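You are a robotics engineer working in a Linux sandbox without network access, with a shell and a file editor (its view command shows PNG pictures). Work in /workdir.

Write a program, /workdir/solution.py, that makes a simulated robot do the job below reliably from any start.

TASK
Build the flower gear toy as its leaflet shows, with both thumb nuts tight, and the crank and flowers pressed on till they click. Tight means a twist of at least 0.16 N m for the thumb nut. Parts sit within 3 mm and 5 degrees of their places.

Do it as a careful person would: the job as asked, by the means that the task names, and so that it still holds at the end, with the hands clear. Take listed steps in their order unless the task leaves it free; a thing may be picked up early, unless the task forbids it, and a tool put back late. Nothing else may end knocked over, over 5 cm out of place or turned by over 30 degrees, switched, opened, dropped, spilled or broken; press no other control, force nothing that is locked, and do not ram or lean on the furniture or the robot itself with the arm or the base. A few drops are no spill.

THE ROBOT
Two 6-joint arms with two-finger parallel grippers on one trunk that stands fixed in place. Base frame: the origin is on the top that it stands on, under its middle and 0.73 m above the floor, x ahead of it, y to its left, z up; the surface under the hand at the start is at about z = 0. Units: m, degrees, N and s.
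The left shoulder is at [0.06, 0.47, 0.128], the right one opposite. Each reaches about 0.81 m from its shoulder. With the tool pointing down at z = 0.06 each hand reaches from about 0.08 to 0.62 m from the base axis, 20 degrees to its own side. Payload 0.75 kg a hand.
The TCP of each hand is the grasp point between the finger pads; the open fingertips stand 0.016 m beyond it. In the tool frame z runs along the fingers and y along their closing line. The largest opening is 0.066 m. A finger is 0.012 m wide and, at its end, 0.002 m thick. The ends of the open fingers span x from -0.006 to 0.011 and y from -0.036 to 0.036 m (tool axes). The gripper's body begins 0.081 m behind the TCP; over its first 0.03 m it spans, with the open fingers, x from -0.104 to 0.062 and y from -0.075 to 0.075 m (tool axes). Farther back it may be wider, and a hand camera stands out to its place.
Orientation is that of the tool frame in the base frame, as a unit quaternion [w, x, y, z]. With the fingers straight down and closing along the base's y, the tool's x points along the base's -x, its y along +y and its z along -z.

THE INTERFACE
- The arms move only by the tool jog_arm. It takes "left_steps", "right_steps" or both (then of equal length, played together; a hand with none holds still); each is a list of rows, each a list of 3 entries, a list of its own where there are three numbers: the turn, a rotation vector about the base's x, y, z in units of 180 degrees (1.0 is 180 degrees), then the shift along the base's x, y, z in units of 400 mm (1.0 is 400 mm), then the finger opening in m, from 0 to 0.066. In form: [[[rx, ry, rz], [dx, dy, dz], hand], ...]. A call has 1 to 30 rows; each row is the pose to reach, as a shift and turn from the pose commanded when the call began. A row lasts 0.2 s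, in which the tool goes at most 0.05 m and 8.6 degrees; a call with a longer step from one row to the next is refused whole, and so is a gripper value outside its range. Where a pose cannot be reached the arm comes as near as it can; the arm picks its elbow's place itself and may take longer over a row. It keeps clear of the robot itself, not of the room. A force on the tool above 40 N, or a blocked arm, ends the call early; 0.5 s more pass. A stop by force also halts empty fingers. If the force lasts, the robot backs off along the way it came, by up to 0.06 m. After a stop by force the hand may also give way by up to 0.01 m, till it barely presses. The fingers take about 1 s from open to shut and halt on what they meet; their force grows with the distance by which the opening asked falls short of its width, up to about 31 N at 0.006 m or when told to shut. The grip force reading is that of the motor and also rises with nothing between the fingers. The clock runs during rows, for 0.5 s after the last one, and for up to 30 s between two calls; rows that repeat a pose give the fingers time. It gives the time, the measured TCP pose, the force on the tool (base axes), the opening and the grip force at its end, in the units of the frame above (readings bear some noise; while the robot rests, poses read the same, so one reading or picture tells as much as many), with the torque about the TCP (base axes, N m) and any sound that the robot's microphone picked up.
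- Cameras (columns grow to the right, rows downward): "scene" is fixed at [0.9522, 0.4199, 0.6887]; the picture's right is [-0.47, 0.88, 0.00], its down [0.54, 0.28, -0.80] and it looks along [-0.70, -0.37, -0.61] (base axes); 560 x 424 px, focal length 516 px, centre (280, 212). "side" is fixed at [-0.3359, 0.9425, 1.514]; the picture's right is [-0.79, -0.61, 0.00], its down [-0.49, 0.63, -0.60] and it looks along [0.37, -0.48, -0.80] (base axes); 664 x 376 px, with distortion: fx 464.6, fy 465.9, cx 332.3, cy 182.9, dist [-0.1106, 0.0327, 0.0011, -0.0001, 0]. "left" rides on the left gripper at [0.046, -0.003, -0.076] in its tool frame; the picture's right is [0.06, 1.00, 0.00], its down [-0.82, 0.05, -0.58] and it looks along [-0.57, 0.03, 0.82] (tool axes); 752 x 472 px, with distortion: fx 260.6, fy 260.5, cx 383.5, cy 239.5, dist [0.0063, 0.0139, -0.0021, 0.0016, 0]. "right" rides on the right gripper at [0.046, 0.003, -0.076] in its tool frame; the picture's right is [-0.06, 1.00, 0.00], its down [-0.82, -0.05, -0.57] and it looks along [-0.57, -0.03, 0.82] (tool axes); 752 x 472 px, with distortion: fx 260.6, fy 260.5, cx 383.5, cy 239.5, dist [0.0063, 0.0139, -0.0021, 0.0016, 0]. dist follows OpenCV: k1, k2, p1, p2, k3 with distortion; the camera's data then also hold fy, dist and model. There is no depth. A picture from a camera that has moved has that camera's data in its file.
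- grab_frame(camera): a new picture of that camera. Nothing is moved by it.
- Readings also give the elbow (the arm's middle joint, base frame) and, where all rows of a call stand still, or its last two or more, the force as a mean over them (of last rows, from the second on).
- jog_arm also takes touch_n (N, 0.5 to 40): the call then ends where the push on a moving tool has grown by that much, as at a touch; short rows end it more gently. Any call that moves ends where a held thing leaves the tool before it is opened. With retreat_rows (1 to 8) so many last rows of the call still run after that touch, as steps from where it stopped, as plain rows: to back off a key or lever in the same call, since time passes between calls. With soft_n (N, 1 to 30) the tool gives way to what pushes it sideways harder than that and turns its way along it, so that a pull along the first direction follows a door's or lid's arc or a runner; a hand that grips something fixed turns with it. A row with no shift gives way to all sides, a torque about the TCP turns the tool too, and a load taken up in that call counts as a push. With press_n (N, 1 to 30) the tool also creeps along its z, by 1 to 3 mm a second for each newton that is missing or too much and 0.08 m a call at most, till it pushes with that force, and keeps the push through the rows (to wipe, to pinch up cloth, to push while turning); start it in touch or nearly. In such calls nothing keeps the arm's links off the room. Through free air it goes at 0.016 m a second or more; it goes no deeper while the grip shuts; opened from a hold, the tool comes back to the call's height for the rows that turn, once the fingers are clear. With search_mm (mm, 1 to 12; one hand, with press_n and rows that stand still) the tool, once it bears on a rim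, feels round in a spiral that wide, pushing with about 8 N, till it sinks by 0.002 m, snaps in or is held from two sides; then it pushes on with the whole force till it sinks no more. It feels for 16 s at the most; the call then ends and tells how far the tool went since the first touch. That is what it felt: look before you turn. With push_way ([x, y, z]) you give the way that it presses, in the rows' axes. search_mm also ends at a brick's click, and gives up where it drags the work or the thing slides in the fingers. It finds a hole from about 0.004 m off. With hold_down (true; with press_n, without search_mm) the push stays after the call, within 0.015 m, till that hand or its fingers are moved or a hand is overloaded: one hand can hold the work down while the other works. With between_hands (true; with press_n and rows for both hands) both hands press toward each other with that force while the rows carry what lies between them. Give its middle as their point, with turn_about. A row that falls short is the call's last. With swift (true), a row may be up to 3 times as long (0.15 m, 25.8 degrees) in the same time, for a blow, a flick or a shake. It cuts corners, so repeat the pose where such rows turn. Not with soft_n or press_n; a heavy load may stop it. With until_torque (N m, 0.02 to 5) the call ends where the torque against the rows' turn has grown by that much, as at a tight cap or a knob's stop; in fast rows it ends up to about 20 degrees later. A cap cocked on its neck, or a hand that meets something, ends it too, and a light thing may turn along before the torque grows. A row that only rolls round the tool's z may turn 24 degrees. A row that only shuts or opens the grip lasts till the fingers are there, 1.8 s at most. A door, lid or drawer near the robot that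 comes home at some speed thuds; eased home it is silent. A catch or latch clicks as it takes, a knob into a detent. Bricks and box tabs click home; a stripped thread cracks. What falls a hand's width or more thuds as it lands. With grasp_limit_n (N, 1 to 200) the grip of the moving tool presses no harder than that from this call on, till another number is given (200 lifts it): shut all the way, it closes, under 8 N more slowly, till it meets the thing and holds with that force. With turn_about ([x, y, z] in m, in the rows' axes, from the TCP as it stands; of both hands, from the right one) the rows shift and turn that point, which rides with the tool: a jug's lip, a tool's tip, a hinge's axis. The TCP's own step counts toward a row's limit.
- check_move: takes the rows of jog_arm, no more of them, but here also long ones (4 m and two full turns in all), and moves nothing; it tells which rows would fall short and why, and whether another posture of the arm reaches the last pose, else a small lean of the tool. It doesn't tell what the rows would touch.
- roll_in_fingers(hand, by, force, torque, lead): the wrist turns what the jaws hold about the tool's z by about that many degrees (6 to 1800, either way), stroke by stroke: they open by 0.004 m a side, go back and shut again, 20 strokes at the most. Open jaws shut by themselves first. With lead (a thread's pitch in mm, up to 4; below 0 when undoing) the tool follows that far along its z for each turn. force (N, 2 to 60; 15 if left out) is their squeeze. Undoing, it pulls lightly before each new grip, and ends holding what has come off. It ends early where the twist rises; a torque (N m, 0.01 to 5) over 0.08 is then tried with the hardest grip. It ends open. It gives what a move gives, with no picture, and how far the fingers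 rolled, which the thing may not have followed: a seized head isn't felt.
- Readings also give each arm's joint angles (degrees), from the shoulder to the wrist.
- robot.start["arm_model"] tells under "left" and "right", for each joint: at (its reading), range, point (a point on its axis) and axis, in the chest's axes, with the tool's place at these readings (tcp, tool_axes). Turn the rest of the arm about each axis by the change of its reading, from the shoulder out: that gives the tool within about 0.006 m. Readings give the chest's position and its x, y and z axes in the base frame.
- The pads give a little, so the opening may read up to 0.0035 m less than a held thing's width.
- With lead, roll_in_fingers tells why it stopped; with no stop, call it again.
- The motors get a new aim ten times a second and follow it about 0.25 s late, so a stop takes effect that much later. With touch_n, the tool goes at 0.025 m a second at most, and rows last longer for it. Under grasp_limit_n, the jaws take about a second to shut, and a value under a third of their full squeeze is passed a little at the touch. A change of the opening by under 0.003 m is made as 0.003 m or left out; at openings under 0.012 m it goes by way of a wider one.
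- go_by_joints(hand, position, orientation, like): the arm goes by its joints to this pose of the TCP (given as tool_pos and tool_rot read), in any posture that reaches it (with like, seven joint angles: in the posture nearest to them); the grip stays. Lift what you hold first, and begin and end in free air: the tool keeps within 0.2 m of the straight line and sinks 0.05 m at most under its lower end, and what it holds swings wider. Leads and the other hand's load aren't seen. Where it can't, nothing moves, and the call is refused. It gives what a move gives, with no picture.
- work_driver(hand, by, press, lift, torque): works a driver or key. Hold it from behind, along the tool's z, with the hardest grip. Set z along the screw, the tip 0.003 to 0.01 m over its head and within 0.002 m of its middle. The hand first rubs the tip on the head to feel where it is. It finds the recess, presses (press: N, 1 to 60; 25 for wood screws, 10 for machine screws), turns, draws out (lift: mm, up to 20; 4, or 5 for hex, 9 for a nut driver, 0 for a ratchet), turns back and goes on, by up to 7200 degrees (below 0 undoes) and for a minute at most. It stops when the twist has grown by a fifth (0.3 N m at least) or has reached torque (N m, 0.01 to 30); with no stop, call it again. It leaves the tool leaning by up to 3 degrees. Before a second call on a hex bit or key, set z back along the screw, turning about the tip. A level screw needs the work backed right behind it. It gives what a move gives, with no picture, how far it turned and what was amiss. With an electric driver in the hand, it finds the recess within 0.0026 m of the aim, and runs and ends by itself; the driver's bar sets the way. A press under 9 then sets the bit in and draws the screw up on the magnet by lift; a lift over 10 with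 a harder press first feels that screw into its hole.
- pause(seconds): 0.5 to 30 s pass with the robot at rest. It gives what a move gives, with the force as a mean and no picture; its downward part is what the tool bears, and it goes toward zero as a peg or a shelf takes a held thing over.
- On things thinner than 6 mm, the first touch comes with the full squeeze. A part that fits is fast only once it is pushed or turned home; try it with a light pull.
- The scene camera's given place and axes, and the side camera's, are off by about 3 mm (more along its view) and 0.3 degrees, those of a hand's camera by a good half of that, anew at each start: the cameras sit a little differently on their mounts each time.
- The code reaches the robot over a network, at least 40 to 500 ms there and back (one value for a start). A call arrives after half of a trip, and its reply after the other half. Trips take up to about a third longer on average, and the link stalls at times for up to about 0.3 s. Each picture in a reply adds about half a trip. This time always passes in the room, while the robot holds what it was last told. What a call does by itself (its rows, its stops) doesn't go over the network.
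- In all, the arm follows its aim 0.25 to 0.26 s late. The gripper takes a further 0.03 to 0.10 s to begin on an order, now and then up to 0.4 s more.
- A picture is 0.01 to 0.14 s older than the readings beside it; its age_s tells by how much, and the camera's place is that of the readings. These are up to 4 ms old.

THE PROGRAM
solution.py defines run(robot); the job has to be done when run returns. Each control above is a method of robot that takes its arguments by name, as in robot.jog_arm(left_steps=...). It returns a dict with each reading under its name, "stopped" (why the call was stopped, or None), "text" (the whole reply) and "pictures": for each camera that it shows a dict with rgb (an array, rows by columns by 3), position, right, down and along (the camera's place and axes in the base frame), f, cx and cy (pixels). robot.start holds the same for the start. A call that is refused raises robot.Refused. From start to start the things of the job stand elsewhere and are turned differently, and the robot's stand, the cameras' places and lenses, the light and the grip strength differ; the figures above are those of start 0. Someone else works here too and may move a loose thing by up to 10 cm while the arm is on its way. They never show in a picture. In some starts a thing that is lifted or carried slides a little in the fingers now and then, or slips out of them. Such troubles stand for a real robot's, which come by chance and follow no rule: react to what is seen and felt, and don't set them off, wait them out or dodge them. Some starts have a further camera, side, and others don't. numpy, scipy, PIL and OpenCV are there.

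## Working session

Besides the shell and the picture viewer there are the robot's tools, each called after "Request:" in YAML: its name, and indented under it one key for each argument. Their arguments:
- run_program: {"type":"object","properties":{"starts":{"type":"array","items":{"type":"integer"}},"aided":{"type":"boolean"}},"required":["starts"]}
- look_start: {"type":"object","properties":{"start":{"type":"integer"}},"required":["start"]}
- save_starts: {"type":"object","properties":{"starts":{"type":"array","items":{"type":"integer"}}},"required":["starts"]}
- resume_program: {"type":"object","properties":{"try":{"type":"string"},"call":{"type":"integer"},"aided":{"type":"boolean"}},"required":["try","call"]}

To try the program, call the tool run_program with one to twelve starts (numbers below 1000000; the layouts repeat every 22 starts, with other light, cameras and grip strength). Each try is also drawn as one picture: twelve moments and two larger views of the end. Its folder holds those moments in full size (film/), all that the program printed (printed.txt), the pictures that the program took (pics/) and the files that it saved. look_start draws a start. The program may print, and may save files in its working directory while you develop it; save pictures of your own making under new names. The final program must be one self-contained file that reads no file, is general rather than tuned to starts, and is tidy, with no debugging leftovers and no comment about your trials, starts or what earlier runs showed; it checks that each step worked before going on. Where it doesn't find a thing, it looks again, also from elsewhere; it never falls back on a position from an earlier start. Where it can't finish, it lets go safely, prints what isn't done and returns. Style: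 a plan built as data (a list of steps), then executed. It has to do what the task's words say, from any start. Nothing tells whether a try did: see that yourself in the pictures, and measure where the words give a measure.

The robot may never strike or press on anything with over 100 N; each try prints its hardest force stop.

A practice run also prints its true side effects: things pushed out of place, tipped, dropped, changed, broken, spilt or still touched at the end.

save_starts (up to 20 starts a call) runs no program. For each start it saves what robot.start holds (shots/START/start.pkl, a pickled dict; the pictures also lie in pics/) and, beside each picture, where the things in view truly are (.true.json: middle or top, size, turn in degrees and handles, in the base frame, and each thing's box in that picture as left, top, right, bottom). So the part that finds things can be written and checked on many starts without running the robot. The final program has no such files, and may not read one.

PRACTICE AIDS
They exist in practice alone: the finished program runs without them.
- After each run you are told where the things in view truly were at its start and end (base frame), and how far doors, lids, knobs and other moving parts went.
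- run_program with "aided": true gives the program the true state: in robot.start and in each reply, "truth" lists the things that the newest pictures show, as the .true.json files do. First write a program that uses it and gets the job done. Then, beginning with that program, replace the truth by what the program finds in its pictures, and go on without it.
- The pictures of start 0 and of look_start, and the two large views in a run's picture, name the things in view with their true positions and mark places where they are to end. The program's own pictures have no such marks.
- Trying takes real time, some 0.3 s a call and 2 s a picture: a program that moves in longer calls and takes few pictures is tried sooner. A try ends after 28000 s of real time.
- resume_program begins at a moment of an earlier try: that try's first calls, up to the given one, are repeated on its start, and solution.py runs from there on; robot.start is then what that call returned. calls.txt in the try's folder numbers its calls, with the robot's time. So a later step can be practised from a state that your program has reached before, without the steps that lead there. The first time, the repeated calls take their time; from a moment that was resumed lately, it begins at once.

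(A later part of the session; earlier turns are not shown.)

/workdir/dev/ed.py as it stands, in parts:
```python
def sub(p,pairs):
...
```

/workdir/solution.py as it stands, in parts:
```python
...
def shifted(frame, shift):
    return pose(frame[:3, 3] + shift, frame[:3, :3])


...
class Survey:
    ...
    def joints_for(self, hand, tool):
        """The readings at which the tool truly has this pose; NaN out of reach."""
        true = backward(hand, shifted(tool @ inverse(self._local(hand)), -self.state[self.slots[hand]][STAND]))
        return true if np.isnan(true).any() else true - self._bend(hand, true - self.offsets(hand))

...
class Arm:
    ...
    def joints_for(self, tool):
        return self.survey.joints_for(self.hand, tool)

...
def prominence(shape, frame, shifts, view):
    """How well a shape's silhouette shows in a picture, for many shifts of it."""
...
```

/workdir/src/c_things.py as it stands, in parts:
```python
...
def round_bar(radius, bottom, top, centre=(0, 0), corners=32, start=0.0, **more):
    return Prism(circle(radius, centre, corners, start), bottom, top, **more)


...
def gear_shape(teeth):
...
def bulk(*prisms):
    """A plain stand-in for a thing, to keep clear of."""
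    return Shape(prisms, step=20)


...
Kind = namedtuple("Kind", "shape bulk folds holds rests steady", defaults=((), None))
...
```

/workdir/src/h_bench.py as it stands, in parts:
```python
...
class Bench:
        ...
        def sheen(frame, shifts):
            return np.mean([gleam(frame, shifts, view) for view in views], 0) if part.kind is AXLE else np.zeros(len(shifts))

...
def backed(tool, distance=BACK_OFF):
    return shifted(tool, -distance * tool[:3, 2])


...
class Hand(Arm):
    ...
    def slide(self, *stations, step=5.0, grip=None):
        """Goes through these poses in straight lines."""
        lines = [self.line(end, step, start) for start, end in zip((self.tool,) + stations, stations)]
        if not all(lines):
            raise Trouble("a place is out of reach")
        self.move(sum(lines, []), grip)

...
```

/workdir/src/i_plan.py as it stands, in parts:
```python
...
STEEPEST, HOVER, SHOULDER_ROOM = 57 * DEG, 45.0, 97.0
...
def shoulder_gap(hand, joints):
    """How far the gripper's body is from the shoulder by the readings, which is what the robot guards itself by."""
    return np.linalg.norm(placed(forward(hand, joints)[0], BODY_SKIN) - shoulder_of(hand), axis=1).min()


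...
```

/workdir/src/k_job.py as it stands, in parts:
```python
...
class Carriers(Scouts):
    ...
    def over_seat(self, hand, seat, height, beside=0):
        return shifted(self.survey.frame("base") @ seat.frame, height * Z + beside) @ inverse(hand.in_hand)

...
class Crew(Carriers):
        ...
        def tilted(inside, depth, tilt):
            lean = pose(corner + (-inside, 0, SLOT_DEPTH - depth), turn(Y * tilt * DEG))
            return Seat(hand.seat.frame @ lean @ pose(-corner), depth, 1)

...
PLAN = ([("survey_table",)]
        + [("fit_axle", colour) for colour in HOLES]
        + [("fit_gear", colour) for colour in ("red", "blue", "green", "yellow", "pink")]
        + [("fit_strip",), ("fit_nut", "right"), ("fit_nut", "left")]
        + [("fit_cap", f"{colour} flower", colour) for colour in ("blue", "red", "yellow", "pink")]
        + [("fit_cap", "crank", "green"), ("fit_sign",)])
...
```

```bash
cd /workdir; awk 'length>140{print FILENAME": "FNR": "length": "$0}' solution.py; python3 - <<'E'
import ast,re,collections
src=open('/workdir/solution.py').read(); t=ast.parse(src)
names=collections.Counter(re.findall(r'[A-Za-z_]\w*',src))
for n in ast.walk(t):
    if isinstance(n,(ast.FunctionDef,ast.ClassDef)) and names[n.name]<2 and n.name!='run': print('unused def',n.name)
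    if isinstance(n,ast.FunctionDef):
        st={x.id for x in ast.walk(n) if isinstance(x,ast.Name) and isinstance(x.ctx,ast.Store)}
        ld={x.id for x in ast.walk(n) if isinstance(x,ast.Name) and isinstance(x.ctx,ast.Load)}
        args={a.arg for a in n.args.args}-{'self'}
        if (st|args)-ld-{'_'}: print('unused local',n.name,(st|args)-ld-{'_'})
for n in t.body:
    if isinstance(n,ast.Assign):
        for x in ast.walk(n):
            if isinstance(x,ast.Name) and isinstance(x.ctx,ast.Store) and names[x.id]<2: print('unused const',x.id)
for n in ast.walk(t):
    if isinstance(n,ast.Attribute) and isinstance(n.ctx,ast.Store) and names[n.attr]<2: print('unused attr',n.attr)
E
grep -n "#" solution.py | grep -v "# -----" | cut -c1-190
```

```text
solution.py: 364: 145:     return Kind(gear_shape(teeth), bulk(round_bar(tips, 0, 10, corners=16), round_bar(7, 10, 25, corners=12), round_bar(3.2, 25, 34, corners=8)),
solution.py: 391: 143:             + [Hold((0, 0, 30), 60.0, (0, np.pi), reach, cost=cost) for reach, cost in ((0.5, 8.0), (-1.0, 10.0), (-2.3, 12.0), (-3.3, 14.0))])
solution.py: 1311: 146:             scores = (np.mean([prominence(shape, frame, shifts, view) for view in plain], 0) + 0.5 * sheen(frame, shifts)).reshape(len(steps), -1)
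solution.py: 1312: 144:             finds += [(scores.flat[peak], shifted(frame, shifts[peak])) for peak in np.flatnonzero(scores == ndimage.maximum_filter(scores, 7))]
solution.py: 1559: 141:         crowding = 0.7 * max(0, *[SHOULDER_ROOM - shoulder_gap(hand, self.bench.survey.joints_for(hand, at)) for at in (tool, backed(tool))])
solution.py: 2254: 143:         hand.slide(*[self.over_seat(hand, tilted(*stage), 0, beside) for stage in ((-4, 6, 9), (-5, 6, 4), (-5, 6, 0), (-4, 11, 0))], step=1.0)
unused def in_range
unused def on_level
259:# Sections of a finger in the tool's axes: z, x from and to, y from and to (beyond half the opening).
344:# A hold: the point between the pads, the width there, the closing lines' angles, how far the fingertips pass the point,
345:# the point's place along the tool's x, a turn of the closing lines about the part's x, and a cost if it is a makeshift.
347:# A kind of part: it looks the same after a turn of 1 / folds about its z. It lies still when tilted about its x by
348:# one of its rests, and it rights itself when let go at a tilt up to steady (None: it cannot stand).
887:# Bands of hue (from, to) with their least saturation, and whether the colour may burn out to white.
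1637:# Places (x, y on the hand's own side, z), yaws and pitches of the tool.
1827:# A part's pose in the base when it is home, how high above that it meets its counterpart, and the number of turns
1828:# about its axis that do as well.
```

```bash
cd /workdir; grep -n -A6 "def in_range\|def on_level" src/*.py; grep -n "in_range\|on_level" src/*.py dev/tail.py
```

```text
src/b_kin.py:56:def in_range(joints):
src/b_kin.py-57-    return bool((margins(joints) > 0).all())
src/b_kin.py-58-
src/b_kin.py-59-
src/b_kin.py-60-def gravity_load(tool, points, lines):
src/b_kin.py-61-    """The torque of the arm's weight on each joint, in N m."""
src/b_kin.py-62-    masses = ((0.6 * points[2] + 0.4 * points[1], 0.8, 1), (0.5 * (points[2] + points[4]), 0.8, 2),
--
src/d_sight.py:42:    def on_level(self, pixels, z):
src/d_sight.py-43-        rays = self.rays(pixels)
src/d_sight.py-44-        return self.eye + rays * ((z - self.eye[2]) / np.minimum(rays[..., 2:], -1e-3))
src/d_sight.py-45-
src/d_sight.py-46-    def shows(self, points, blind=None):
src/d_sight.py-47-        at = self.pixels(np.atleast_2d(points))[None]
src/d_sight.py-48-        return sampled(self.blind if blind is None else blind, at, cv2.INTER_NEAREST, 1)[0] == 0
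src/b_kin.py:56:def in_range(joints):
src/d_sight.py:42:    def on_level(self, pixels, z):
```

```bash
cd /workdir/dev; python3 - <<'E'
from ed import sub
sub('b_kin.py',[(('def in_range','def gravity_load'),'')])
sub('d_sight.py',[(('    def on_level','    def shows'),'')])
sub('c_things.py',[
('''    return Kind(gear_shape(teeth), bulk(round_bar(tips, 0, 10, corners=16), round_bar(7, 10, 25, corners=12), round_bar(3.2, 25, 34, corners=8)),
''','''    return Kind(gear_shape(teeth),
                bulk(round_bar(tips, 0, 10, corners=16), round_bar(7, 10, 25, corners=12), round_bar(3.2, 25, 34, corners=8)),
'''),
('''reach, cost=cost) for reach, cost in ((0.5, 8.0), (-1.0, 10.0), (-2.3, 12.0), (-3.3, 14.0))])''',
 '''reach, cost=cost)
               for reach, cost in ((0.5, 8.0), (-1.0, 10.0), (-2.3, 12.0), (-3.3, 14.0))])''')])
sub('h_bench.py',[
('''            scores = (np.mean([prominence(shape, frame, shifts, view) for view in plain], 0) + 0.5 * sheen(frame, shifts)).reshape(len(steps), -1)
            finds += [(scores.flat[peak], shifted(frame, shifts[peak])) for peak in np.flatnonzero(scores == ndimage.maximum_filter(scores, 7))]
''','''            scores = np.mean([prominence(shape, frame, shifts, view) for view in plain], 0) + 0.5 * sheen(frame, shifts)
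            peaks = scores == ndimage.maximum_filter(scores.reshape(len(steps), -1), 7).ravel()
            finds += [(score, shifted(frame, shift)) for score, shift in zip(scores[peaks], shifts[peaks])]
''')])
sub('i_plan.py',[
('''        crowding = 0.7 * max(0, *[SHOULDER_ROOM - shoulder_gap(hand, self.bench.survey.joints_for(hand, at)) for at in (tool, backed(tool))])
''','''        nearest = min(shoulder_gap(hand, self.bench.survey.joints_for(hand, at)) for at in (tool, backed(tool)))
        crowding = 0.7 * max(SHOULDER_ROOM - nearest, 0)
''')])
sub('k_job.py',[
('''        hand.slide(*[self.over_seat(hand, tilted(*stage), 0, beside) for stage in ((-4, 6, 9), (-5, 6, 4), (-5, 6, 0), (-4, 11, 0))], step=1.0)
''','''        stages = tilted(-4, 6, 9), tilted(-5, 6, 4), tilted(-5, 6, 0), tilted(-4, 11, 0)
        hand.slide(*[self.over_seat(hand, stage, 0, beside) for stage in stages], step=1.0)
''')])
E
cat t_lost3.py | head -30; cd ..; python3 dev/build.py final; awk 'length>140' solution.py | wc -l; python3 -c "
import solution as s
print(len(s.PLAN), s.PLAN[-1])"; rm -rf __pycache__
```

```text
from ovs import *
import re,time
for run in sys.argv[1:]:
    lines=open(f'/workdir/runs/{run}/log.txt').read().split('\n'); looks=[]; seen=set()
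    for l in lines:
        if l.startswith('STEP'): st=int(l.split()[1]); b=bench_of(run,st) if st else None; part=b and b.parts['sign' if 'sign' in l else PLAN[st][1]+' axle']
        if l.startswith('TROUBLE'): looks=[]
        m=re.match(r'  look (\d+)',l)
        if m: looks.append(int(m.group(1)))
        m=re.match(r'  fallen \[(.*?)\]',l)
        if m:
            spot=np.array(m.group(1).split(),float); key=(st,tuple((spot/5).round()))
            if key not in seen:
                seen.add(key); part.local=part.anchor=None
                vs=[view_of(b,run,i) for i in looks[-3:]]; vs=[v for v in vs if length(v.eye-spot)<170]; t=time.time()
                F,a=b.search(part,vs,spot,46)
                print(run[-3:],part.name,spot[:2].round(),len(vs),[r for r in b.dbg if r is b.dbg[0] or length(np.subtract(r[1],b.dbg[0][1]))>6][:2],'%.1fs'%(time.time()-t),flush=True)
            looks=[]
2311 lines
0
20 ('fit_sign',)
```

```bash
cd /workdir/dev; timeout 400 python3 t_lost3.py 047_start154 2>&1 | tail -5 | cut -c1-200; grep fallen ../runs/047_start154/log.txt | cut -c1-160; cd ..; cp solution.py tmp/final_050.py; md5sum solution.py
```

```text
154 green axle [223. 376.] 3 [(0.55, [225.0, 375.0, 34.0], 1), (0.5, [229.0, 371.0, 22.0], 4)] 2.1s
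154 green axle [305.  75.] 3 [(0.76, [304.0, 75.0, 26.0], 0), (0.49, [304.0, 75.0, 41.0], 1)] 2.0s
154 red axle [231. 338.] 3 [(0.68, [231.0, 338.0, 34.0], 0), (0.42, [229.0, 331.0, 23.0], 1)] 2.3s
154 red axle [303.  23.] 3 [(0.73, [303.0, 24.0, 26.0], 1), (0.51, [303.0, 23.0, 41.0], 1)] 2.3s
154 sign [ 247. -398.] 3 [(0.79, [225.0, -400.0, 19.0], 90), (0.16, [211.0, -399.0, 40.0], 3)] 3.1s
  fallen [222.77 375.7   17.  ] [(0.55, [225.0, 374.0, 34.0], 1), (0.51, [229.0, 371.0, 23.0], 2), (0.37, [230.0, 370.0, 29.0], 10)]
  fallen [304.86  75.12  17.  ] [(0.74, [304.0, 75.0, 26.0], 0), (0.49, [304.0, 75.0, 41.0], 1), (0.49, [304.0, 75.0, 41.0], 1)]
  fallen [231.1  337.53  17.  ] [(0.62, [231.0, 337.0, 34.0], 0), (0.36, [229.0, 331.0, 23.0], 2), (0.3, [232.0, 346.0, 21.0], 87)]
  fallen [303.22  23.42  17.  ] [(0.73, [303.0, 23.0, 26.0], 1), (0.51, [303.0, 23.0, 41.0], 1), (0.51, [303.0, 23.0, 41.0], 1)]
  fallen [ 247.01 -398.22   17.  ] [(0.63, [224.0, -400.0, 19.0], 90), (0.39, [232.0, -391.0, 20.0], 89), (0.36, [223.0, -388.0, 21.0], 85)]
841fa9d2c0849fd14182c72e844817de  solution.py
```

Request:
run_program:
  starts: [161,162,163,164,165,166,167,168,169,170,171,172]

```text
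start 161: the program ran to its end; ended at 1101 s after 654 calls; force stops 0; side effects: none; picture: runs/050_start161/film.png
truly, at the start (base frame, m): gear toy base middle [0.28, -0.033, 0.027], turned -86.0 degrees; steel axle middle [0.233, 0.368, 0.022], turned -93.0 degrees; green hub gear middle [0.202, 0.419, 0.028], turned 71.0 degrees; red hub gear middle [0.404, 0.386, 0.034], turned 42.0 degrees; steel axle middle [0.228, 0.288, 0.022], turned -93.0 degrees; yellow hub gear middle [0.278, 0.312, 0.034], turned 178.0 degrees; blue hub gear middle [0.325, 0.198, 0.034], turned 128.0 degrees; pink hub gear middle [0.379, 0.292, 0.034], turned 122.0 degrees; bridge strip middle [0.4, -0.025, 0.018], turned -90.0 degrees; gift sign middle [0.235, -0.4, 0.026], turned -90.0 degrees; green crank middle [0.422, -0.409, 0.015], turned -88.0 degrees; red flower middle [0.187, -0.347, 0.013], turned 105.0 degrees; yellow flower middle [0.316, -0.444, 0.028], turned -115.0 degrees; blue flower middle [0.29, -0.364, 0.028], turned -176.0 degrees; pink flower middle [0.285, -0.246, 0.028], turned -139.0 degrees; thumb nut middle [0.174, -0.018, 0.007], turned 107.0 degrees
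truly, at the end (base frame, m): gear toy base middle [0.276, -0.033, 0.027], turned -87.0 degrees; green hub gear middle [0.283, 0.061, 0.041], turned 81.0 degrees; red hub gear middle [0.286, 0.01, 0.041], turned 40.0 degrees; yellow hub gear middle [0.288, -0.039, 0.041], turned -163.0 degrees; blue hub gear middle [0.291, -0.084, 0.041], turned 154.0 degrees; pink hub gear middle [0.293, -0.127, 0.041], turned 3.0 degrees; bridge strip middle [0.288, -0.032, 0.041], turned -87.0 degrees; gift sign middle [0.233, -0.035, 0.031], turned -87.0 degrees; green crank middle [0.281, 0.067, 0.068], turned 107.0 degrees; red flower middle [0.286, 0.01, 0.06], turned 138.0 degrees; yellow flower middle [0.288, -0.039, 0.06], turned -102.0 degrees; blue flower middle [0.291, -0.084, 0.06], turned -162.0 degrees; pink flower middle [0.293, -0.127, 0.06], turned -131.0 degrees; thumb nut middle [0.281, 0.108, 0.051], turned -124.0 degrees; thumb nut middle [0.296, -0.172, 0.051], turned 101.0 degrees; flower board middle [0.309, -0.34, 0.012], turned -90.0 degrees
fit sign: the base is not where it was
The toy is built.

start 162: the program ran to its end; ended at 1075 s after 599 calls; force stops 0; side effects: none; picture: runs/050_start162/film.png
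truly, at the start (base frame, m): gear toy base middle [0.278, -0.04, 0.027], turned -92.0 degrees; green hub gear middle [0.282, 0.245, 0.034], turned -67.0 degrees; red hub gear middle [0.39, 0.391, 0.034], turned 154.0 degrees; yellow hub gear middle [0.301, 0.353, 0.034], turned -179.0 degrees; blue hub gear middle [0.397, 0.16, 0.031], turned -162.0 degrees; pink hub gear middle [0.385, 0.29, 0.034], turned -22.0 degrees; bridge strip middle [0.403, -0.041, 0.018], turned -91.0 degrees; gift sign middle [0.235, -0.4, 0.026], turned -90.0 degrees; green crank middle [0.245, -0.471, 0.015], turned 68.0 degrees; red flower middle [0.296, -0.334, 0.028], turned 149.0 degrees; yellow flower middle [0.371, -0.238, 0.028], turned 75.0 degrees; blue flower middle [0.229, -0.333, 0.028], turned -50.0 degrees; pink flower middle [0.46, -0.455, 0.011], turned -55.0 degrees; thumb nut middle [0.178, -0.056, 0.007], turned 101.0 degrees; thumb nut middle [0.287, -0.269, 0.024], turned -54.0 degrees; bridge rest middle [0.403, -0.041, 0.007], turned -91.0 degrees
truly, at the end (base frame, m): gear toy base middle [0.267, -0.04, 0.027], turned -92.0 degrees; green hub gear middle [0.282, 0.053, 0.041], turned -56.0 degrees; red hub gear middle [0.281, 0.001, 0.041], turned 143.0 degrees; yellow hub gear middle [0.278, -0.047, 0.041], turned -169.0 degrees; blue hub gear middle [0.277, -0.093, 0.041], turned -111.0 degrees; pink hub gear middle [0.275, -0.135, 0.041], turned -149.0 degrees; bridge strip middle [0.279, -0.041, 0.041], turned -92.0 degrees; gift sign middle [0.223, -0.039, 0.031], turned -93.0 degrees; green crank middle [0.278, 0.058, 0.068], turned 134.0 degrees; red flower middle [0.281, 0.001, 0.06], turned 133.0 degrees; yellow flower middle [0.278, -0.047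, 0.06], turned 72.0 degrees; blue flower middle [0.277, -0.093, 0.06], turned -107.0 degrees; pink flower middle [0.275, -0.135, 0.06], turned -123.0 degrees; thumb nut middle [0.285, 0.099, 0.051], turned 180.0 degrees; thumb nut middle [0.273, -0.181, 0.051], turned 45.0 degrees; flower board middle [0.308, -0.339, 0.012], turned -91.0 degrees
The toy is built.

start 163: the program ran to its end; ended at 1174 s after 626 calls; force stops 0; side effects: none; picture: runs/050_start163/film.png
truly, at the start (base frame, m): gear toy base middle [0.277, -0.037, 0.027], turned -94.0 degrees; green hub gear middle [0.295, 0.245, 0.034], turned -90.0 degrees; red hub gear middle [0.393, 0.38, 0.034], turned -111.0 degrees; yellow hub gear middle [0.273, 0.366, 0.034], turned -21.0 degrees; blue hub gear middle [0.374, 0.187, 0.034], turned 22.0 degrees; pink hub gear middle [0.408, 0.263, 0.034], turned 117.0 degrees; bridge strip middle [0.4, -0.025, 0.018], turned -90.0 degrees; gift sign middle [0.238, -0.4, 0.026], turned -92.0 degrees; green crank middle [0.295, -0.322, 0.025], turned -179.0 degrees; red flower middle [0.417, -0.215, 0.016], turned -129.0 degrees; yellow flower middle [0.361, -0.346, 0.028], turned 175.0 degrees; blue flower middle [0.499, -0.437, 0.011], turned 89.0 degrees; pink flower middle [0.297, -0.243, 0.028], turned -43.0 degrees; thumb nut middle [0.165, -0.299, 0.007], turned 68.0 degrees; thumb nut middle [0.328, -0.392, 0.024], turned 159.0 degrees; bridge rest middle [0.4, -0.025, 0.007], turned -90.0 degrees
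truly, at the end (base frame, m): gear toy base middle [0.261, -0.041, 0.027], turned -96.0 degrees; green hub gear middle [0.282, 0.051, 0.041], turned -58.0 degrees; red hub gear middle [0.277, 0.0, 0.041], turned -114.0 degrees; yellow hub gear middle [0.272, -0.049, 0.041], turned -82.0 degrees; blue hub gear middle [0.268, -0.094, 0.041], turned 7.0 degrees; pink hub gear middle [0.264, -0.137, 0.041], turned 102.0 degrees; bridge strip middle [0.273, -0.042, 0.041], turned -95.0 degrees; gift sign middle [0.217, -0.037, 0.031], turned -96.0 degrees; green crank middle [0.281, 0.057, 0.068], turned 97.0 degrees; red flower middle [0.277, 0.0, 0.06], turned -156.0 degrees; yellow flower middle [0.272, -0.049, 0.06], turned -171.0 degrees; blue flower middle [0.268, -0.094, 0.06], turned -171.0 degrees; pink flower middle [0.264, -0.137, 0.06], turned -21.0 degrees; thumb nut middle [0.287, 0.097, 0.051], turned -154.0 degrees; thumb nut middle [0.259, -0.182, 0.051], turned -51.0 degrees; flower board middle [0.314, -0.343, 0.012], turned -93.0 degrees
fit gear yellow: the yellow gear is not where it was
The toy is built.

start 164: the program ran to its end; ended at 1137 s after 633 calls; force stops 0; side effects: none; picture: runs/050_start164/film.png
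truly, at the start (base frame, m): gear toy base middle [0.278, -0.036, 0.027], turned -94.0 degrees; steel axle middle [0.225, 0.37, 0.022], turned -90.0 degrees; green hub gear middle [0.295, 0.245, 0.034], turned -90.0 degrees; steel axle middle [0.225, 0.33, 0.022], turned -90.0 degrees; red hub gear middle [0.38, 0.365, 0.034], turned -73.0 degrees; steel axle middle [0.225, 0.29, 0.022], turned -90.0 degrees; yellow hub gear middle [0.295, 0.335, 0.034], turned -56.0 degrees; steel axle middle [0.225, 0.25, 0.022], turned -90.0 degrees; blue hub gear middle [0.407, 0.158, 0.03], turned -35.0 degrees; steel axle middle [0.225, 0.21, 0.022], turned -90.0 degrees; pink hub gear middle [0.438, 0.233, 0.024], turned -153.0 degrees; bridge strip middle [0.4, -0.025, 0.018], turned -90.0 degrees; gift sign middle [0.235, -0.4, 0.026], turned -90.0 degrees; green crank middle [0.33, -0.349, 0.025], turned 91.0 degrees; red flower middle [0.333, -0.421, 0.028], turned -127.0 degrees; yellow flower middle [0.437, -0.438, 0.013], turned 20.0 degrees
truly, at the end (base frame, m): gear toy base middle [0.263, -0.039, 0.027], turned -94.0 degrees; green hub gear middle [0.281, 0.054, 0.041], turned -78.0 degrees; red hub gear middle [0.278, 0.002, 0.041], turned -95.0 degrees; yellow hub gear middle [0.274, -0.046, 0.041], turned -46.0 degrees; blue hub gear middle [0.272, -0.092, 0.041], turned 26.0 degrees; pink hub gear middle [0.269, -0.134, 0.041], turned 31.0 degrees; bridge strip middle [0.275, -0.04, 0.041], turned -94.0 degrees; gift sign middle [0.219, -0.036, 0.031], turned -94.0 degrees; green crank middle [0.28, 0.06, 0.068], turned 99.0 degrees; red flower middle [0.278, 0.002, 0.06], turned -169.0 degrees; yellow flower middle [0.274, -0.046, 0.06], turned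 -4.0 degrees; blue flower middle [0.272, -0.092, 0.06], turned 71.0 degrees; pink flower middle [0.269, -0.134, 0.06], turned -18.0 degrees; thumb nut middle [0.284, 0.1, 0.051], turned 0.0 degrees; thumb nut middle [0.266, -0.18, 0.051], turned -42.0 degrees; flower board middle [0.309, -0.34, 0.012], turned -90.0 degrees
fit gear pink: the fingers did not close on the pink gear
fit cap red flower: the red flower is not where it was
The toy is built.

start 165: the program ran to its end; ended at 984 s after 552 calls; force stops 0; side effects: none; picture: runs/050_start165/film.png
truly, at the start (base frame, m): gear toy base middle [0.281, -0.026, 0.027], turned -87.0 degrees; steel axle middle [0.238, 0.369, 0.022], turned -94.0 degrees; green hub gear middle [0.298, 0.191, 0.034], turned 177.0 degrees; steel axle middle [0.235, 0.329, 0.022], turned -94.0 degrees; red hub gear middle [0.392, 0.354, 0.034], turned -77.0 degrees; steel axle middle [0.232, 0.289, 0.022], turned -94.0 degrees; yellow hub gear middle [0.286, 0.362, 0.034], turned -102.0 degrees; steel axle middle [0.23, 0.249, 0.022], turned -94.0 degrees; blue hub gear middle [0.382, 0.204, 0.034], turned -43.0 degrees; steel axle middle [0.227, 0.209, 0.022], turned -94.0 degrees; pink hub gear middle [0.392, 0.279, 0.034], turned -26.0 degrees; bridge strip middle [0.401, -0.044, 0.018], turned -94.0 degrees; gift sign middle [0.223, -0.405, 0.026], turned -87.0 degrees; green crank middle [0.325, -0.363, 0.025], turned -60.0 degrees; red flower middle [0.275, -0.355, 0.028], turned -84.0 degrees; yellow flower middle [0.406, -0.438, 0.028], turned -22.0 degrees
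truly, at the end (base frame, m): gear toy base middle [0.268, -0.021, 0.027], turned -87.0 degrees; green hub gear middle [0.274, 0.074, 0.041], turned -151.0 degrees; red hub gear middle [0.277, 0.022, 0.041], turned -69.0 degrees; yellow hub gear middle [0.28, -0.026, 0.041], turned -103.0 degrees; blue hub gear middle [0.282, -0.072, 0.041], turned -46.0 degrees; pink hub gear middle [0.285, -0.114, 0.041], turned -33.0 degrees; bridge strip middle [0.28, -0.02, 0.041], turned -87.0 degrees; gift sign middle [0.224, -0.023, 0.031], turned -86.0 degrees; green crank middle [0.272, 0.08, 0.068], turned 106.0 degrees; red flower middle [0.277, 0.022, 0.06], turned -102.0 degrees; yellow flower middle [0.28, -0.026, 0.06], turned 18.0 degrees; blue flower middle [0.282, -0.072, 0.06], turned -102.0 degrees; pink flower middle [0.285, -0.114, 0.06], turned -71.0 degrees; thumb nut middle [0.272, 0.12, 0.051], turned 28.0 degrees; thumb nut middle [0.288, -0.16, 0.051], turned 77.0 degrees; flower board middle [0.295, -0.342, 0.012], turned -87.0 degrees
The toy is built.

start 166: the program ran to its end; ended at 1124 s after 648 calls; force stops 0; side effects: none; picture: runs/050_start166/film.png
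truly, at the start (base frame, m): gear toy base middle [0.28, -0.025, 0.027], turned -90.0 degrees; green hub gear middle [0.276, 0.18, 0.034], turned 169.0 degrees; red hub gear middle [0.377, 0.355, 0.034], turned -73.0 degrees; yellow hub gear middle [0.292, 0.325, 0.034], turned -57.0 degrees; blue hub gear middle [0.407, 0.197, 0.034], turned 65.0 degrees; pink hub gear middle [0.298, 0.456, 0.011], turned 117.0 degrees; bridge strip middle [0.391, -0.023, 0.018], turned -90.0 degrees; gift sign middle [0.235, -0.4, 0.026], turned -90.0 degrees; green crank middle [0.286, -0.443, 0.025], turned -156.0 degrees; red flower middle [0.376, -0.207, 0.015], turned 174.0 degrees; yellow flower middle [0.303, -0.291, 0.028], turned -62.0 degrees; blue flower middle [0.3, -0.376, 0.028], turned 24.0 degrees; pink flower middle [0.18, -0.432, 0.016], turned 86.0 degrees; thumb nut middle [0.212, -0.229, 0.024], turned -64.0 degrees; thumb nut middle [0.407, -0.271, 0.024], turned 17.0 degrees; flower board middle [0.31, -0.34, 0.012], turned -90.0 degrees
truly, at the end (base frame, m): gear toy base middle [0.263, -0.026, 0.027], turned -90.0 degrees; green hub gear middle [0.275, 0.069, 0.041], turned -153.0 degrees; red hub gear middle [0.275, 0.016, 0.041], turned -73.0 degrees; yellow hub gear middle [0.275, -0.032, 0.041], turned -45.0 degrees; blue hub gear middle [0.275, -0.078, 0.041], turned 70.0 degrees; pink hub gear middle [0.275, -0.121, 0.041], turned -2.0 degrees; bridge strip middle [0.275, -0.026, 0.041], turned -90.0 degrees; gift sign middle [0.219, -0.026, 0.031], turned -90.0 degrees; green crank middle [0.274, 0.075, 0.068], turned 102.0 degrees; red flower middle [0.275, 0.016, 0.06], turned 105.0 degrees; yellow flower middle [0.275, -0.032, 0.06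], turned -105.0 degrees; blue flower middle [0.275, -0.078, 0.06], turned 15.0 degrees; pink flower middle [0.275, -0.121, 0.06], turned -90.0 degrees; thumb nut middle [0.276, 0.114, 0.051], turned 117.0 degrees; thumb nut middle [0.275, -0.166, 0.051], turned 133.0 degrees; flower board middle [0.309, -0.34, 0.012], turned -90.0 degrees
fit nut left: the left arm was stopped: stopped in row 7 (left hand): the held thing left the tool; the commanded pose is now the measured one
The toy is built.

start 167: the program ran to its end; ended at 1288 s after 742 calls; force stops 0; side effects: none; picture: runs/050_start167/film.png
truly, at the start (base frame, m): gear toy base middle [0.288, -0.033, 0.027], turned -94.0 degrees; green hub gear middle [0.296, 0.24, 0.034], turned -89.0 degrees; steel axle middle [0.224, 0.324, 0.022], turned -89.0 degrees; red hub gear middle [0.302, 0.341, 0.034], turned 48.0 degrees; steel axle middle [0.225, 0.284, 0.022], turned -89.0 degrees; yellow hub gear middle [0.307, 0.171, 0.034], turned -89.0 degrees; blue hub gear middle [0.382, 0.213, 0.034], turned -38.0 degrees; pink hub gear middle [0.385, 0.288, 0.034], turned -21.0 degrees; bridge strip middle [0.4, -0.045, 0.018], turned -89.0 degrees; gift sign middle [0.235, -0.4, 0.026], turned -90.0 degrees; green crank middle [0.243, -0.502, 0.008], turned -18.0 degrees; red flower middle [0.416, -0.535, 0.017], turned 69.0 degrees; yellow flower middle [0.433, -0.264, 0.015], turned -105.0 degrees; blue flower middle [0.336, -0.449, 0.028], turned 9.0 degrees; pink flower middle [0.339, -0.361, 0.028], turned 57.0 degrees; thumb nut middle [0.248, -0.245, 0.024], turned 72.0 degrees
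truly, at the end (base frame, m): gear toy base middle [0.28, -0.035, 0.027], turned -95.0 degrees; green hub gear middle [0.3, 0.058, 0.041], turned -58.0 degrees; red hub gear middle [0.295, 0.006, 0.041], turned 49.0 degrees; yellow hub gear middle [0.291, -0.042, 0.041], turned -51.0 degrees; blue hub gear middle [0.287, -0.088, 0.041], turned -33.0 degrees; pink hub gear middle [0.283, -0.13, 0.041], turned -150.0 degrees; bridge strip middle [0.291, -0.036, 0.041], turned -95.0 degrees; gift sign middle [0.236, -0.032, 0.031], turned -96.0 degrees; green crank middle [0.301, 0.051, 0.068], turned -77.0 degrees; red flower middle [0.295, 0.006, 0.06], turned -140.0 degrees; yellow flower middle [0.291, -0.042, 0.06], turned 85.0 degrees; blue flower middle [0.287, -0.088, 0.06], turned 10.0 degrees; pink flower middle [0.283, -0.13, 0.06], turned 100.0 degrees; thumb nut middle [0.305, 0.103, 0.051], turned -153.0 degrees; thumb nut middle [0.279, -0.176, 0.051], turned 125.0 degrees; flower board middle [0.308, -0.34, 0.012], turned -90.0 degrees
fit cap yellow flower: the yellow flower is not where it was
fit cap crank: the crank does not go into its place
The toy is built.

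start 168: the program ran to its end; ended at 1149 s after 634 calls; force stops 0; side effects: none; picture: runs/050_start168/film.png
truly, at the start (base frame, m): gear toy base middle [0.275, -0.022, 0.027], turned -89.0 degrees; steel axle middle [0.225, 0.37, 0.022], turned -90.0 degrees; green hub gear middle [0.287, 0.193, 0.034], turned -138.0 degrees; steel axle middle [0.225, 0.33, 0.022], turned -90.0 degrees; red hub gear middle [0.416, 0.378, 0.034], turned -39.0 degrees; steel axle middle [0.225, 0.29, 0.022], turned -90.0 degrees; yellow hub gear middle [0.314, 0.327, 0.034], turned -84.0 degrees; steel axle middle [0.225, 0.25, 0.022], turned -90.0 degrees; blue hub gear middle [0.411, 0.185, 0.034], turned 178.0 degrees; steel axle middle [0.225, 0.21, 0.022], turned -90.0 degrees; pink hub gear middle [0.309, 0.454, 0.011], turned -30.0 degrees; bridge strip middle [0.398, -0.027, 0.018], turned -93.0 degrees; gift sign middle [0.238, -0.408, 0.026], turned -89.0 degrees; green crank middle [0.387, -0.46, 0.025], turned 111.0 degrees; red flower middle [0.317, -0.401, 0.028], turned -129.0 degrees; yellow flower middle [0.387, -0.335, 0.028], turned 64.0 degrees
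truly, at the end (base frame, m): gear toy base middle [0.269, -0.023, 0.027], turned -90.0 degrees; green hub gear middle [0.281, 0.071, 0.041], turned -103.0 degrees; red hub gear middle [0.28, 0.019, 0.041], turned -53.0 degrees; yellow hub gear middle [0.28, -0.03, 0.041], turned -75.0 degrees; blue hub gear middle [0.28, -0.076, 0.041], turned 169.0 degrees; pink hub gear middle [0.28, -0.118, 0.041], turned -178.0 degrees; bridge strip middle [0.28, -0.024, 0.041], turned -90.0 degrees; gift sign middle [0.224, -0.024, 0.031], turned -91.0 degrees; green crank middle [0.279, 0.077, 0.068], turned 103.0 degrees; red flower middle [0.28, 0.019, 0.06], turned -105.0 degrees; yellow flower middle [0.28, -0.03, 0.06], turned 74.0 degrees; blue flower middle [0.28, -0.076, 0.06], turned -165.0 degrees; pink flower middle [0.28, -0.118, 0.06], turned 165.0 degrees; thumb nut middle [0.281, 0.117, 0.051], turned 29.0 degrees; thumb nut middle [0.28, -0.164, 0.051], turned -12.0 degrees; flower board middle [0.312, -0.348, 0.012], turned -90.0 degrees
fit nut left: the left nut is not where it was
The toy is built.

start 169: the program ran to its end; ended at 1033 s after 566 calls; force stops 0; side effects: none; picture: runs/050_start169/film.png
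truly, at the start (base frame, m): gear toy base middle [0.275, 0.029, 0.027], turned -90.0 degrees; steel axle middle [0.226, 0.414, 0.022], turned -88.0 degrees; green hub gear middle [0.279, 0.454, 0.034], turned -108.0 degrees; steel axle middle [0.227, 0.374, 0.022], turned -88.0 degrees; red hub gear middle [0.376, 0.439, 0.034], turned 103.0 degrees; steel axle middle [0.229, 0.334, 0.022], turned -88.0 degrees; yellow hub gear middle [0.303, 0.291, 0.034], turned -108.0 degrees; steel axle middle [0.23, 0.294, 0.022], turned -88.0 degrees; blue hub gear middle [0.387, 0.265, 0.034], turned -37.0 degrees; steel axle middle [0.232, 0.254, 0.022], turned -88.0 degrees; pink hub gear middle [0.389, 0.34, 0.034], turned -20.0 degrees; bridge strip middle [0.394, 0.041, 0.018], turned -93.0 degrees; gift sign middle [0.235, -0.35, 0.026], turned -90.0 degrees; green crank middle [0.29, -0.16, 0.017], turned -13.0 degrees; red flower middle [0.318, -0.388, 0.028], turned 66.0 degrees; yellow flower middle [0.269, -0.3, 0.028], turned 12.0 degrees
truly, at the end (base frame, m): gear toy base middle [0.262, 0.03, 0.027], turned -88.0 degrees; green hub gear middle [0.27, 0.125, 0.041], turned -127.0 degrees; red hub gear middle [0.272, 0.073, 0.041], turned 92.0 degrees; yellow hub gear middle [0.274, 0.025, 0.041], turned -73.0 degrees; blue hub gear middle [0.275, -0.021, 0.041], turned -29.0 degrees; pink hub gear middle [0.277, -0.064, 0.041], turned -30.0 degrees; bridge strip middle [0.273, 0.031, 0.041], turned -88.0 degrees; gift sign middle [0.217, 0.029, 0.031], turned -88.0 degrees; green crank middle [0.275, 0.129, 0.068], turned 47.0 degrees; red flower middle [0.272, 0.073, 0.06], turned 107.0 degrees; yellow flower middle [0.274, 0.025, 0.06], turned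 -44.0 degrees; blue flower middle [0.275, -0.021, 0.06], turned -43.0 degrees; pink flower middle [0.277, -0.064, 0.06], turned -117.0 degrees; thumb nut middle [0.269, 0.171, 0.051], turned -147.0 degrees; thumb nut middle [0.278, -0.109, 0.051], turned 145.0 degrees; gear board middle [0.313, 0.338, 0.009], turned -88.0 degrees
The toy is built.

start 170: the program ran to its end; ended at 1220 s after 602 calls; force stops 0; side effects: none; picture: runs/050_start170/film.png
truly, at the start (base frame, m): gear toy base middle [0.276, -0.011, 0.027], turned -87.0 degrees; steel axle middle [0.207, 0.37, 0.022], turned -86.0 degrees; green hub gear middle [0.286, 0.25, 0.034], turned -86.0 degrees; steel axle middle [0.21, 0.33, 0.022], turned -86.0 degrees; red hub gear middle [0.374, 0.36, 0.034], turned 179.0 degrees; steel axle middle [0.213, 0.29, 0.022], turned -86.0 degrees; yellow hub gear middle [0.279, 0.34, 0.034], turned -52.0 degrees; steel axle middle [0.216, 0.25, 0.022], turned -86.0 degrees; blue hub gear middle [0.373, 0.227, 0.034], turned -35.0 degrees; steel axle middle [0.219, 0.21, 0.022], turned -86.0 degrees; pink hub gear middle [0.244, 0.408, 0.034], turned -4.0 degrees; bridge strip middle [0.396, -0.006, 0.018], turned -89.0 degrees; gift sign middle [0.235, -0.4, 0.026], turned -90.0 degrees; green crank middle [0.267, -0.431, 0.025], turned -102.0 degrees; red flower middle [0.378, -0.33, 0.028], turned -96.0 degrees; yellow flower middle [0.366, -0.243, 0.028], turned -81.0 degrees
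truly, at the end (base frame, m): gear toy base middle [0.273, -0.005, 0.027], turned -89.0 degrees; green hub gear middle [0.283, 0.089, 0.041], turned -52.0 degrees; red hub gear middle [0.284, 0.038, 0.041], turned -179.0 degrees; yellow hub gear middle [0.285, -0.011, 0.041], turned -44.0 degrees; blue hub gear middle [0.285, -0.057, 0.041], turned -29.0 degrees; pink hub gear middle [0.285, -0.099, 0.041], turned -108.0 degrees; bridge strip middle [0.285, -0.004, 0.041], turned -89.0 degrees; gift sign middle [0.229, -0.005, 0.031], turned -89.0 degrees; green crank middle [0.282, 0.095, 0.068], turned 103.0 degrees; red flower middle [0.284, 0.038, 0.06], turned -105.0 degrees; yellow flower middle [0.285, -0.011, 0.06], turned -89.0 degrees; blue flower middle [0.285, -0.057, 0.06], turned 30.0 degrees; pink flower middle [0.285, -0.099, 0.06], turned 150.0 degrees; thumb nut middle [0.283, 0.135, 0.051], turned 114.0 degrees; thumb nut middle [0.286, -0.145, 0.051], turned 48.0 degrees; flower board middle [0.309, -0.34, 0.012], turned -90.0 degrees
The toy is built.

start 171: the program ran to its end; ended at 1127 s after 605 calls; force stops 0; side effects: none; picture: runs/050_start171/film.png
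truly, at the start (base frame, m): gear toy base middle [0.289, -0.018, 0.027], turned -91.0 degrees; steel axle middle [0.225, 0.37, 0.022], turned -90.0 degrees; green hub gear middle [0.295, 0.245, 0.034], turned -90.0 degrees; steel axle middle [0.225, 0.33, 0.022], turned -90.0 degrees; red hub gear middle [0.389, 0.398, 0.034], turned -75.0 degrees; steel axle middle [0.225, 0.29, 0.022], turned -90.0 degrees; yellow hub gear middle [0.281, 0.399, 0.034], turned -113.0 degrees; steel axle middle [0.225, 0.25, 0.022], turned -90.0 degrees; blue hub gear middle [0.397, 0.2, 0.034], turned 108.0 degrees; steel axle middle [0.225, 0.21, 0.022], turned -90.0 degrees; pink hub gear middle [0.385, 0.29, 0.034], turned -22.0 degrees; bridge strip middle [0.392, -0.012, 0.018], turned -89.0 degrees; gift sign middle [0.235, -0.4, 0.026], turned -90.0 degrees; green crank middle [0.334, -0.21, 0.017], turned -18.0 degrees; red flower middle [0.346, -0.389, 0.028], turned -71.0 degrees; yellow flower middle [0.418, -0.255, 0.028], turned -176.0 degrees
truly, at the end (base frame, m): gear toy base middle [0.279, -0.02, 0.027], turned -92.0 degrees; green hub gear middle [0.295, 0.075, 0.041], turned -55.0 degrees; red hub gear middle [0.293, 0.022, 0.041], turned -91.0 degrees; yellow hub gear middle [0.291, -0.027, 0.041], turned -108.0 degrees; blue hub gear middle [0.289, -0.072, 0.041], turned 109.0 degrees; pink hub gear middle [0.288, -0.115, 0.041], turned -38.0 degrees; bridge strip middle [0.292, -0.02, 0.041], turned -92.0 degrees; gift sign middle [0.235, -0.019, 0.031], turned -92.0 degrees; green crank middle [0.301, 0.076, 0.068], turned 14.0 degrees; red flower middle [0.293, 0.022, 0.06], turned -47.0 degrees; yellow flower middle [0.291, -0.027, 0.06], turned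 -167.0 degrees; blue flower middle [0.289, -0.072, 0.06], turned -107.0 degrees; pink flower middle [0.288, -0.115, 0.06], turned 148.0 degrees; thumb nut middle [0.296, 0.12, 0.051], turned 178.0 degrees; thumb nut middle [0.287, -0.16, 0.051], turned -11.0 degrees; flower board middle [0.309, -0.342, 0.012], turned -90.0 degrees
The toy is built.

start 172: the program ran to its end; ended at 1200 s after 670 calls; force stops 0; side effects: none; picture: runs/050_start172/film.png
truly, at the start (base frame, m): gear toy base middle [0.275, -0.012, 0.027], turned -92.0 degrees; green hub gear middle [0.288, 0.223, 0.034], turned 176.0 degrees; red hub gear middle [0.418, 0.364, 0.034], turned 86.0 degrees; steel axle middle [0.225, 0.29, 0.022], turned -90.0 degrees; yellow hub gear middle [0.281, 0.335, 0.034], turned 7.0 degrees; steel axle middle [0.225, 0.25, 0.022], turned -90.0 degrees; blue hub gear middle [0.38, 0.215, 0.034], turned -39.0 degrees; steel axle middle [0.225, 0.21, 0.022], turned -90.0 degrees; pink hub gear middle [0.385, 0.29, 0.034], turned -22.0 degrees; bridge strip middle [0.401, -0.042, 0.018], turned -84.0 degrees; gift sign middle [0.23, -0.417, 0.026], turned -90.0 degrees; green crank middle [0.408, -0.293, 0.025], turned -22.0 degrees; red flower middle [0.18, -0.392, 0.016], turned -93.0 degrees; yellow flower middle [0.323, -0.273, 0.028], turned 93.0 degrees; blue flower middle [0.274, -0.373, 0.028], turned 30.0 degrees; pink flower middle [0.352, -0.219, 0.017], turned -176.0 degrees
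truly, at the end (base frame, m): gear toy base middle [0.261, -0.02, 0.027], turned -92.0 degrees; green hub gear middle [0.277, 0.074, 0.041], turned -158.0 degrees; red hub gear middle [0.274, 0.022, 0.041], turned 88.0 degrees; steel axle middle [0.272, -0.026, 0.027], turned -57.0 degrees; yellow hub gear middle [0.272, -0.027, 0.041], turned 13.0 degrees; steel axle middle [0.271, -0.072, 0.027], turned -79.0 degrees; blue hub gear middle [0.271, -0.072, 0.041], turned -32.0 degrees; steel axle middle [0.269, -0.114, 0.027], turned -81.0 degrees; pink hub gear middle [0.269, -0.115, 0.041], turned -37.0 degrees; bridge strip middle [0.273, -0.02, 0.041], turned -92.0 degrees; gift sign middle [0.216, -0.018, 0.031], turned -92.0 degrees; green crank middle [0.275, 0.08, 0.068], turned 102.0 degrees; red flower middle [0.274, 0.022, 0.06], turned 116.0 degrees; yellow flower middle [0.272, -0.027, 0.06], turned 73.0 degrees; blue flower middle [0.271, -0.072, 0.06], turned 13.0 degrees; pink flower middle [0.269, -0.115, 0.06], turned -17.0 degrees
The toy is built.
```

```bash
cd /workdir; md5sum solution.py; ls runs/050_start172 runs/050_start172/film | head -40; for s in 166 167 172; do echo == $s; cat runs/050_start$s/printed.txt; done
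```

```text
841fa9d2c0849fd14182c72e844817de  solution.py
runs/050_start172:
calls.txt
film
film.png
pics
printed.txt
solution.py

runs/050_start172/film:
00_0s.png
01_37s.png
02_75s.png
03_140s.png
04_199s.png
05_279s.png
06_432s.png
07_597s.png
08_780s.png
09_912s.png
10_1068s.png
11_1200s.png
== 166
fit nut left: the left arm was stopped: stopped in row 7 (left hand): the held thing left the tool; the commanded pose is now the measured one
The toy is built.
== 167
fit cap yellow flower: the yellow flower is not where it was
fit cap crank: the crank does not go into its place
The toy is built.
== 172
The toy is built.
```

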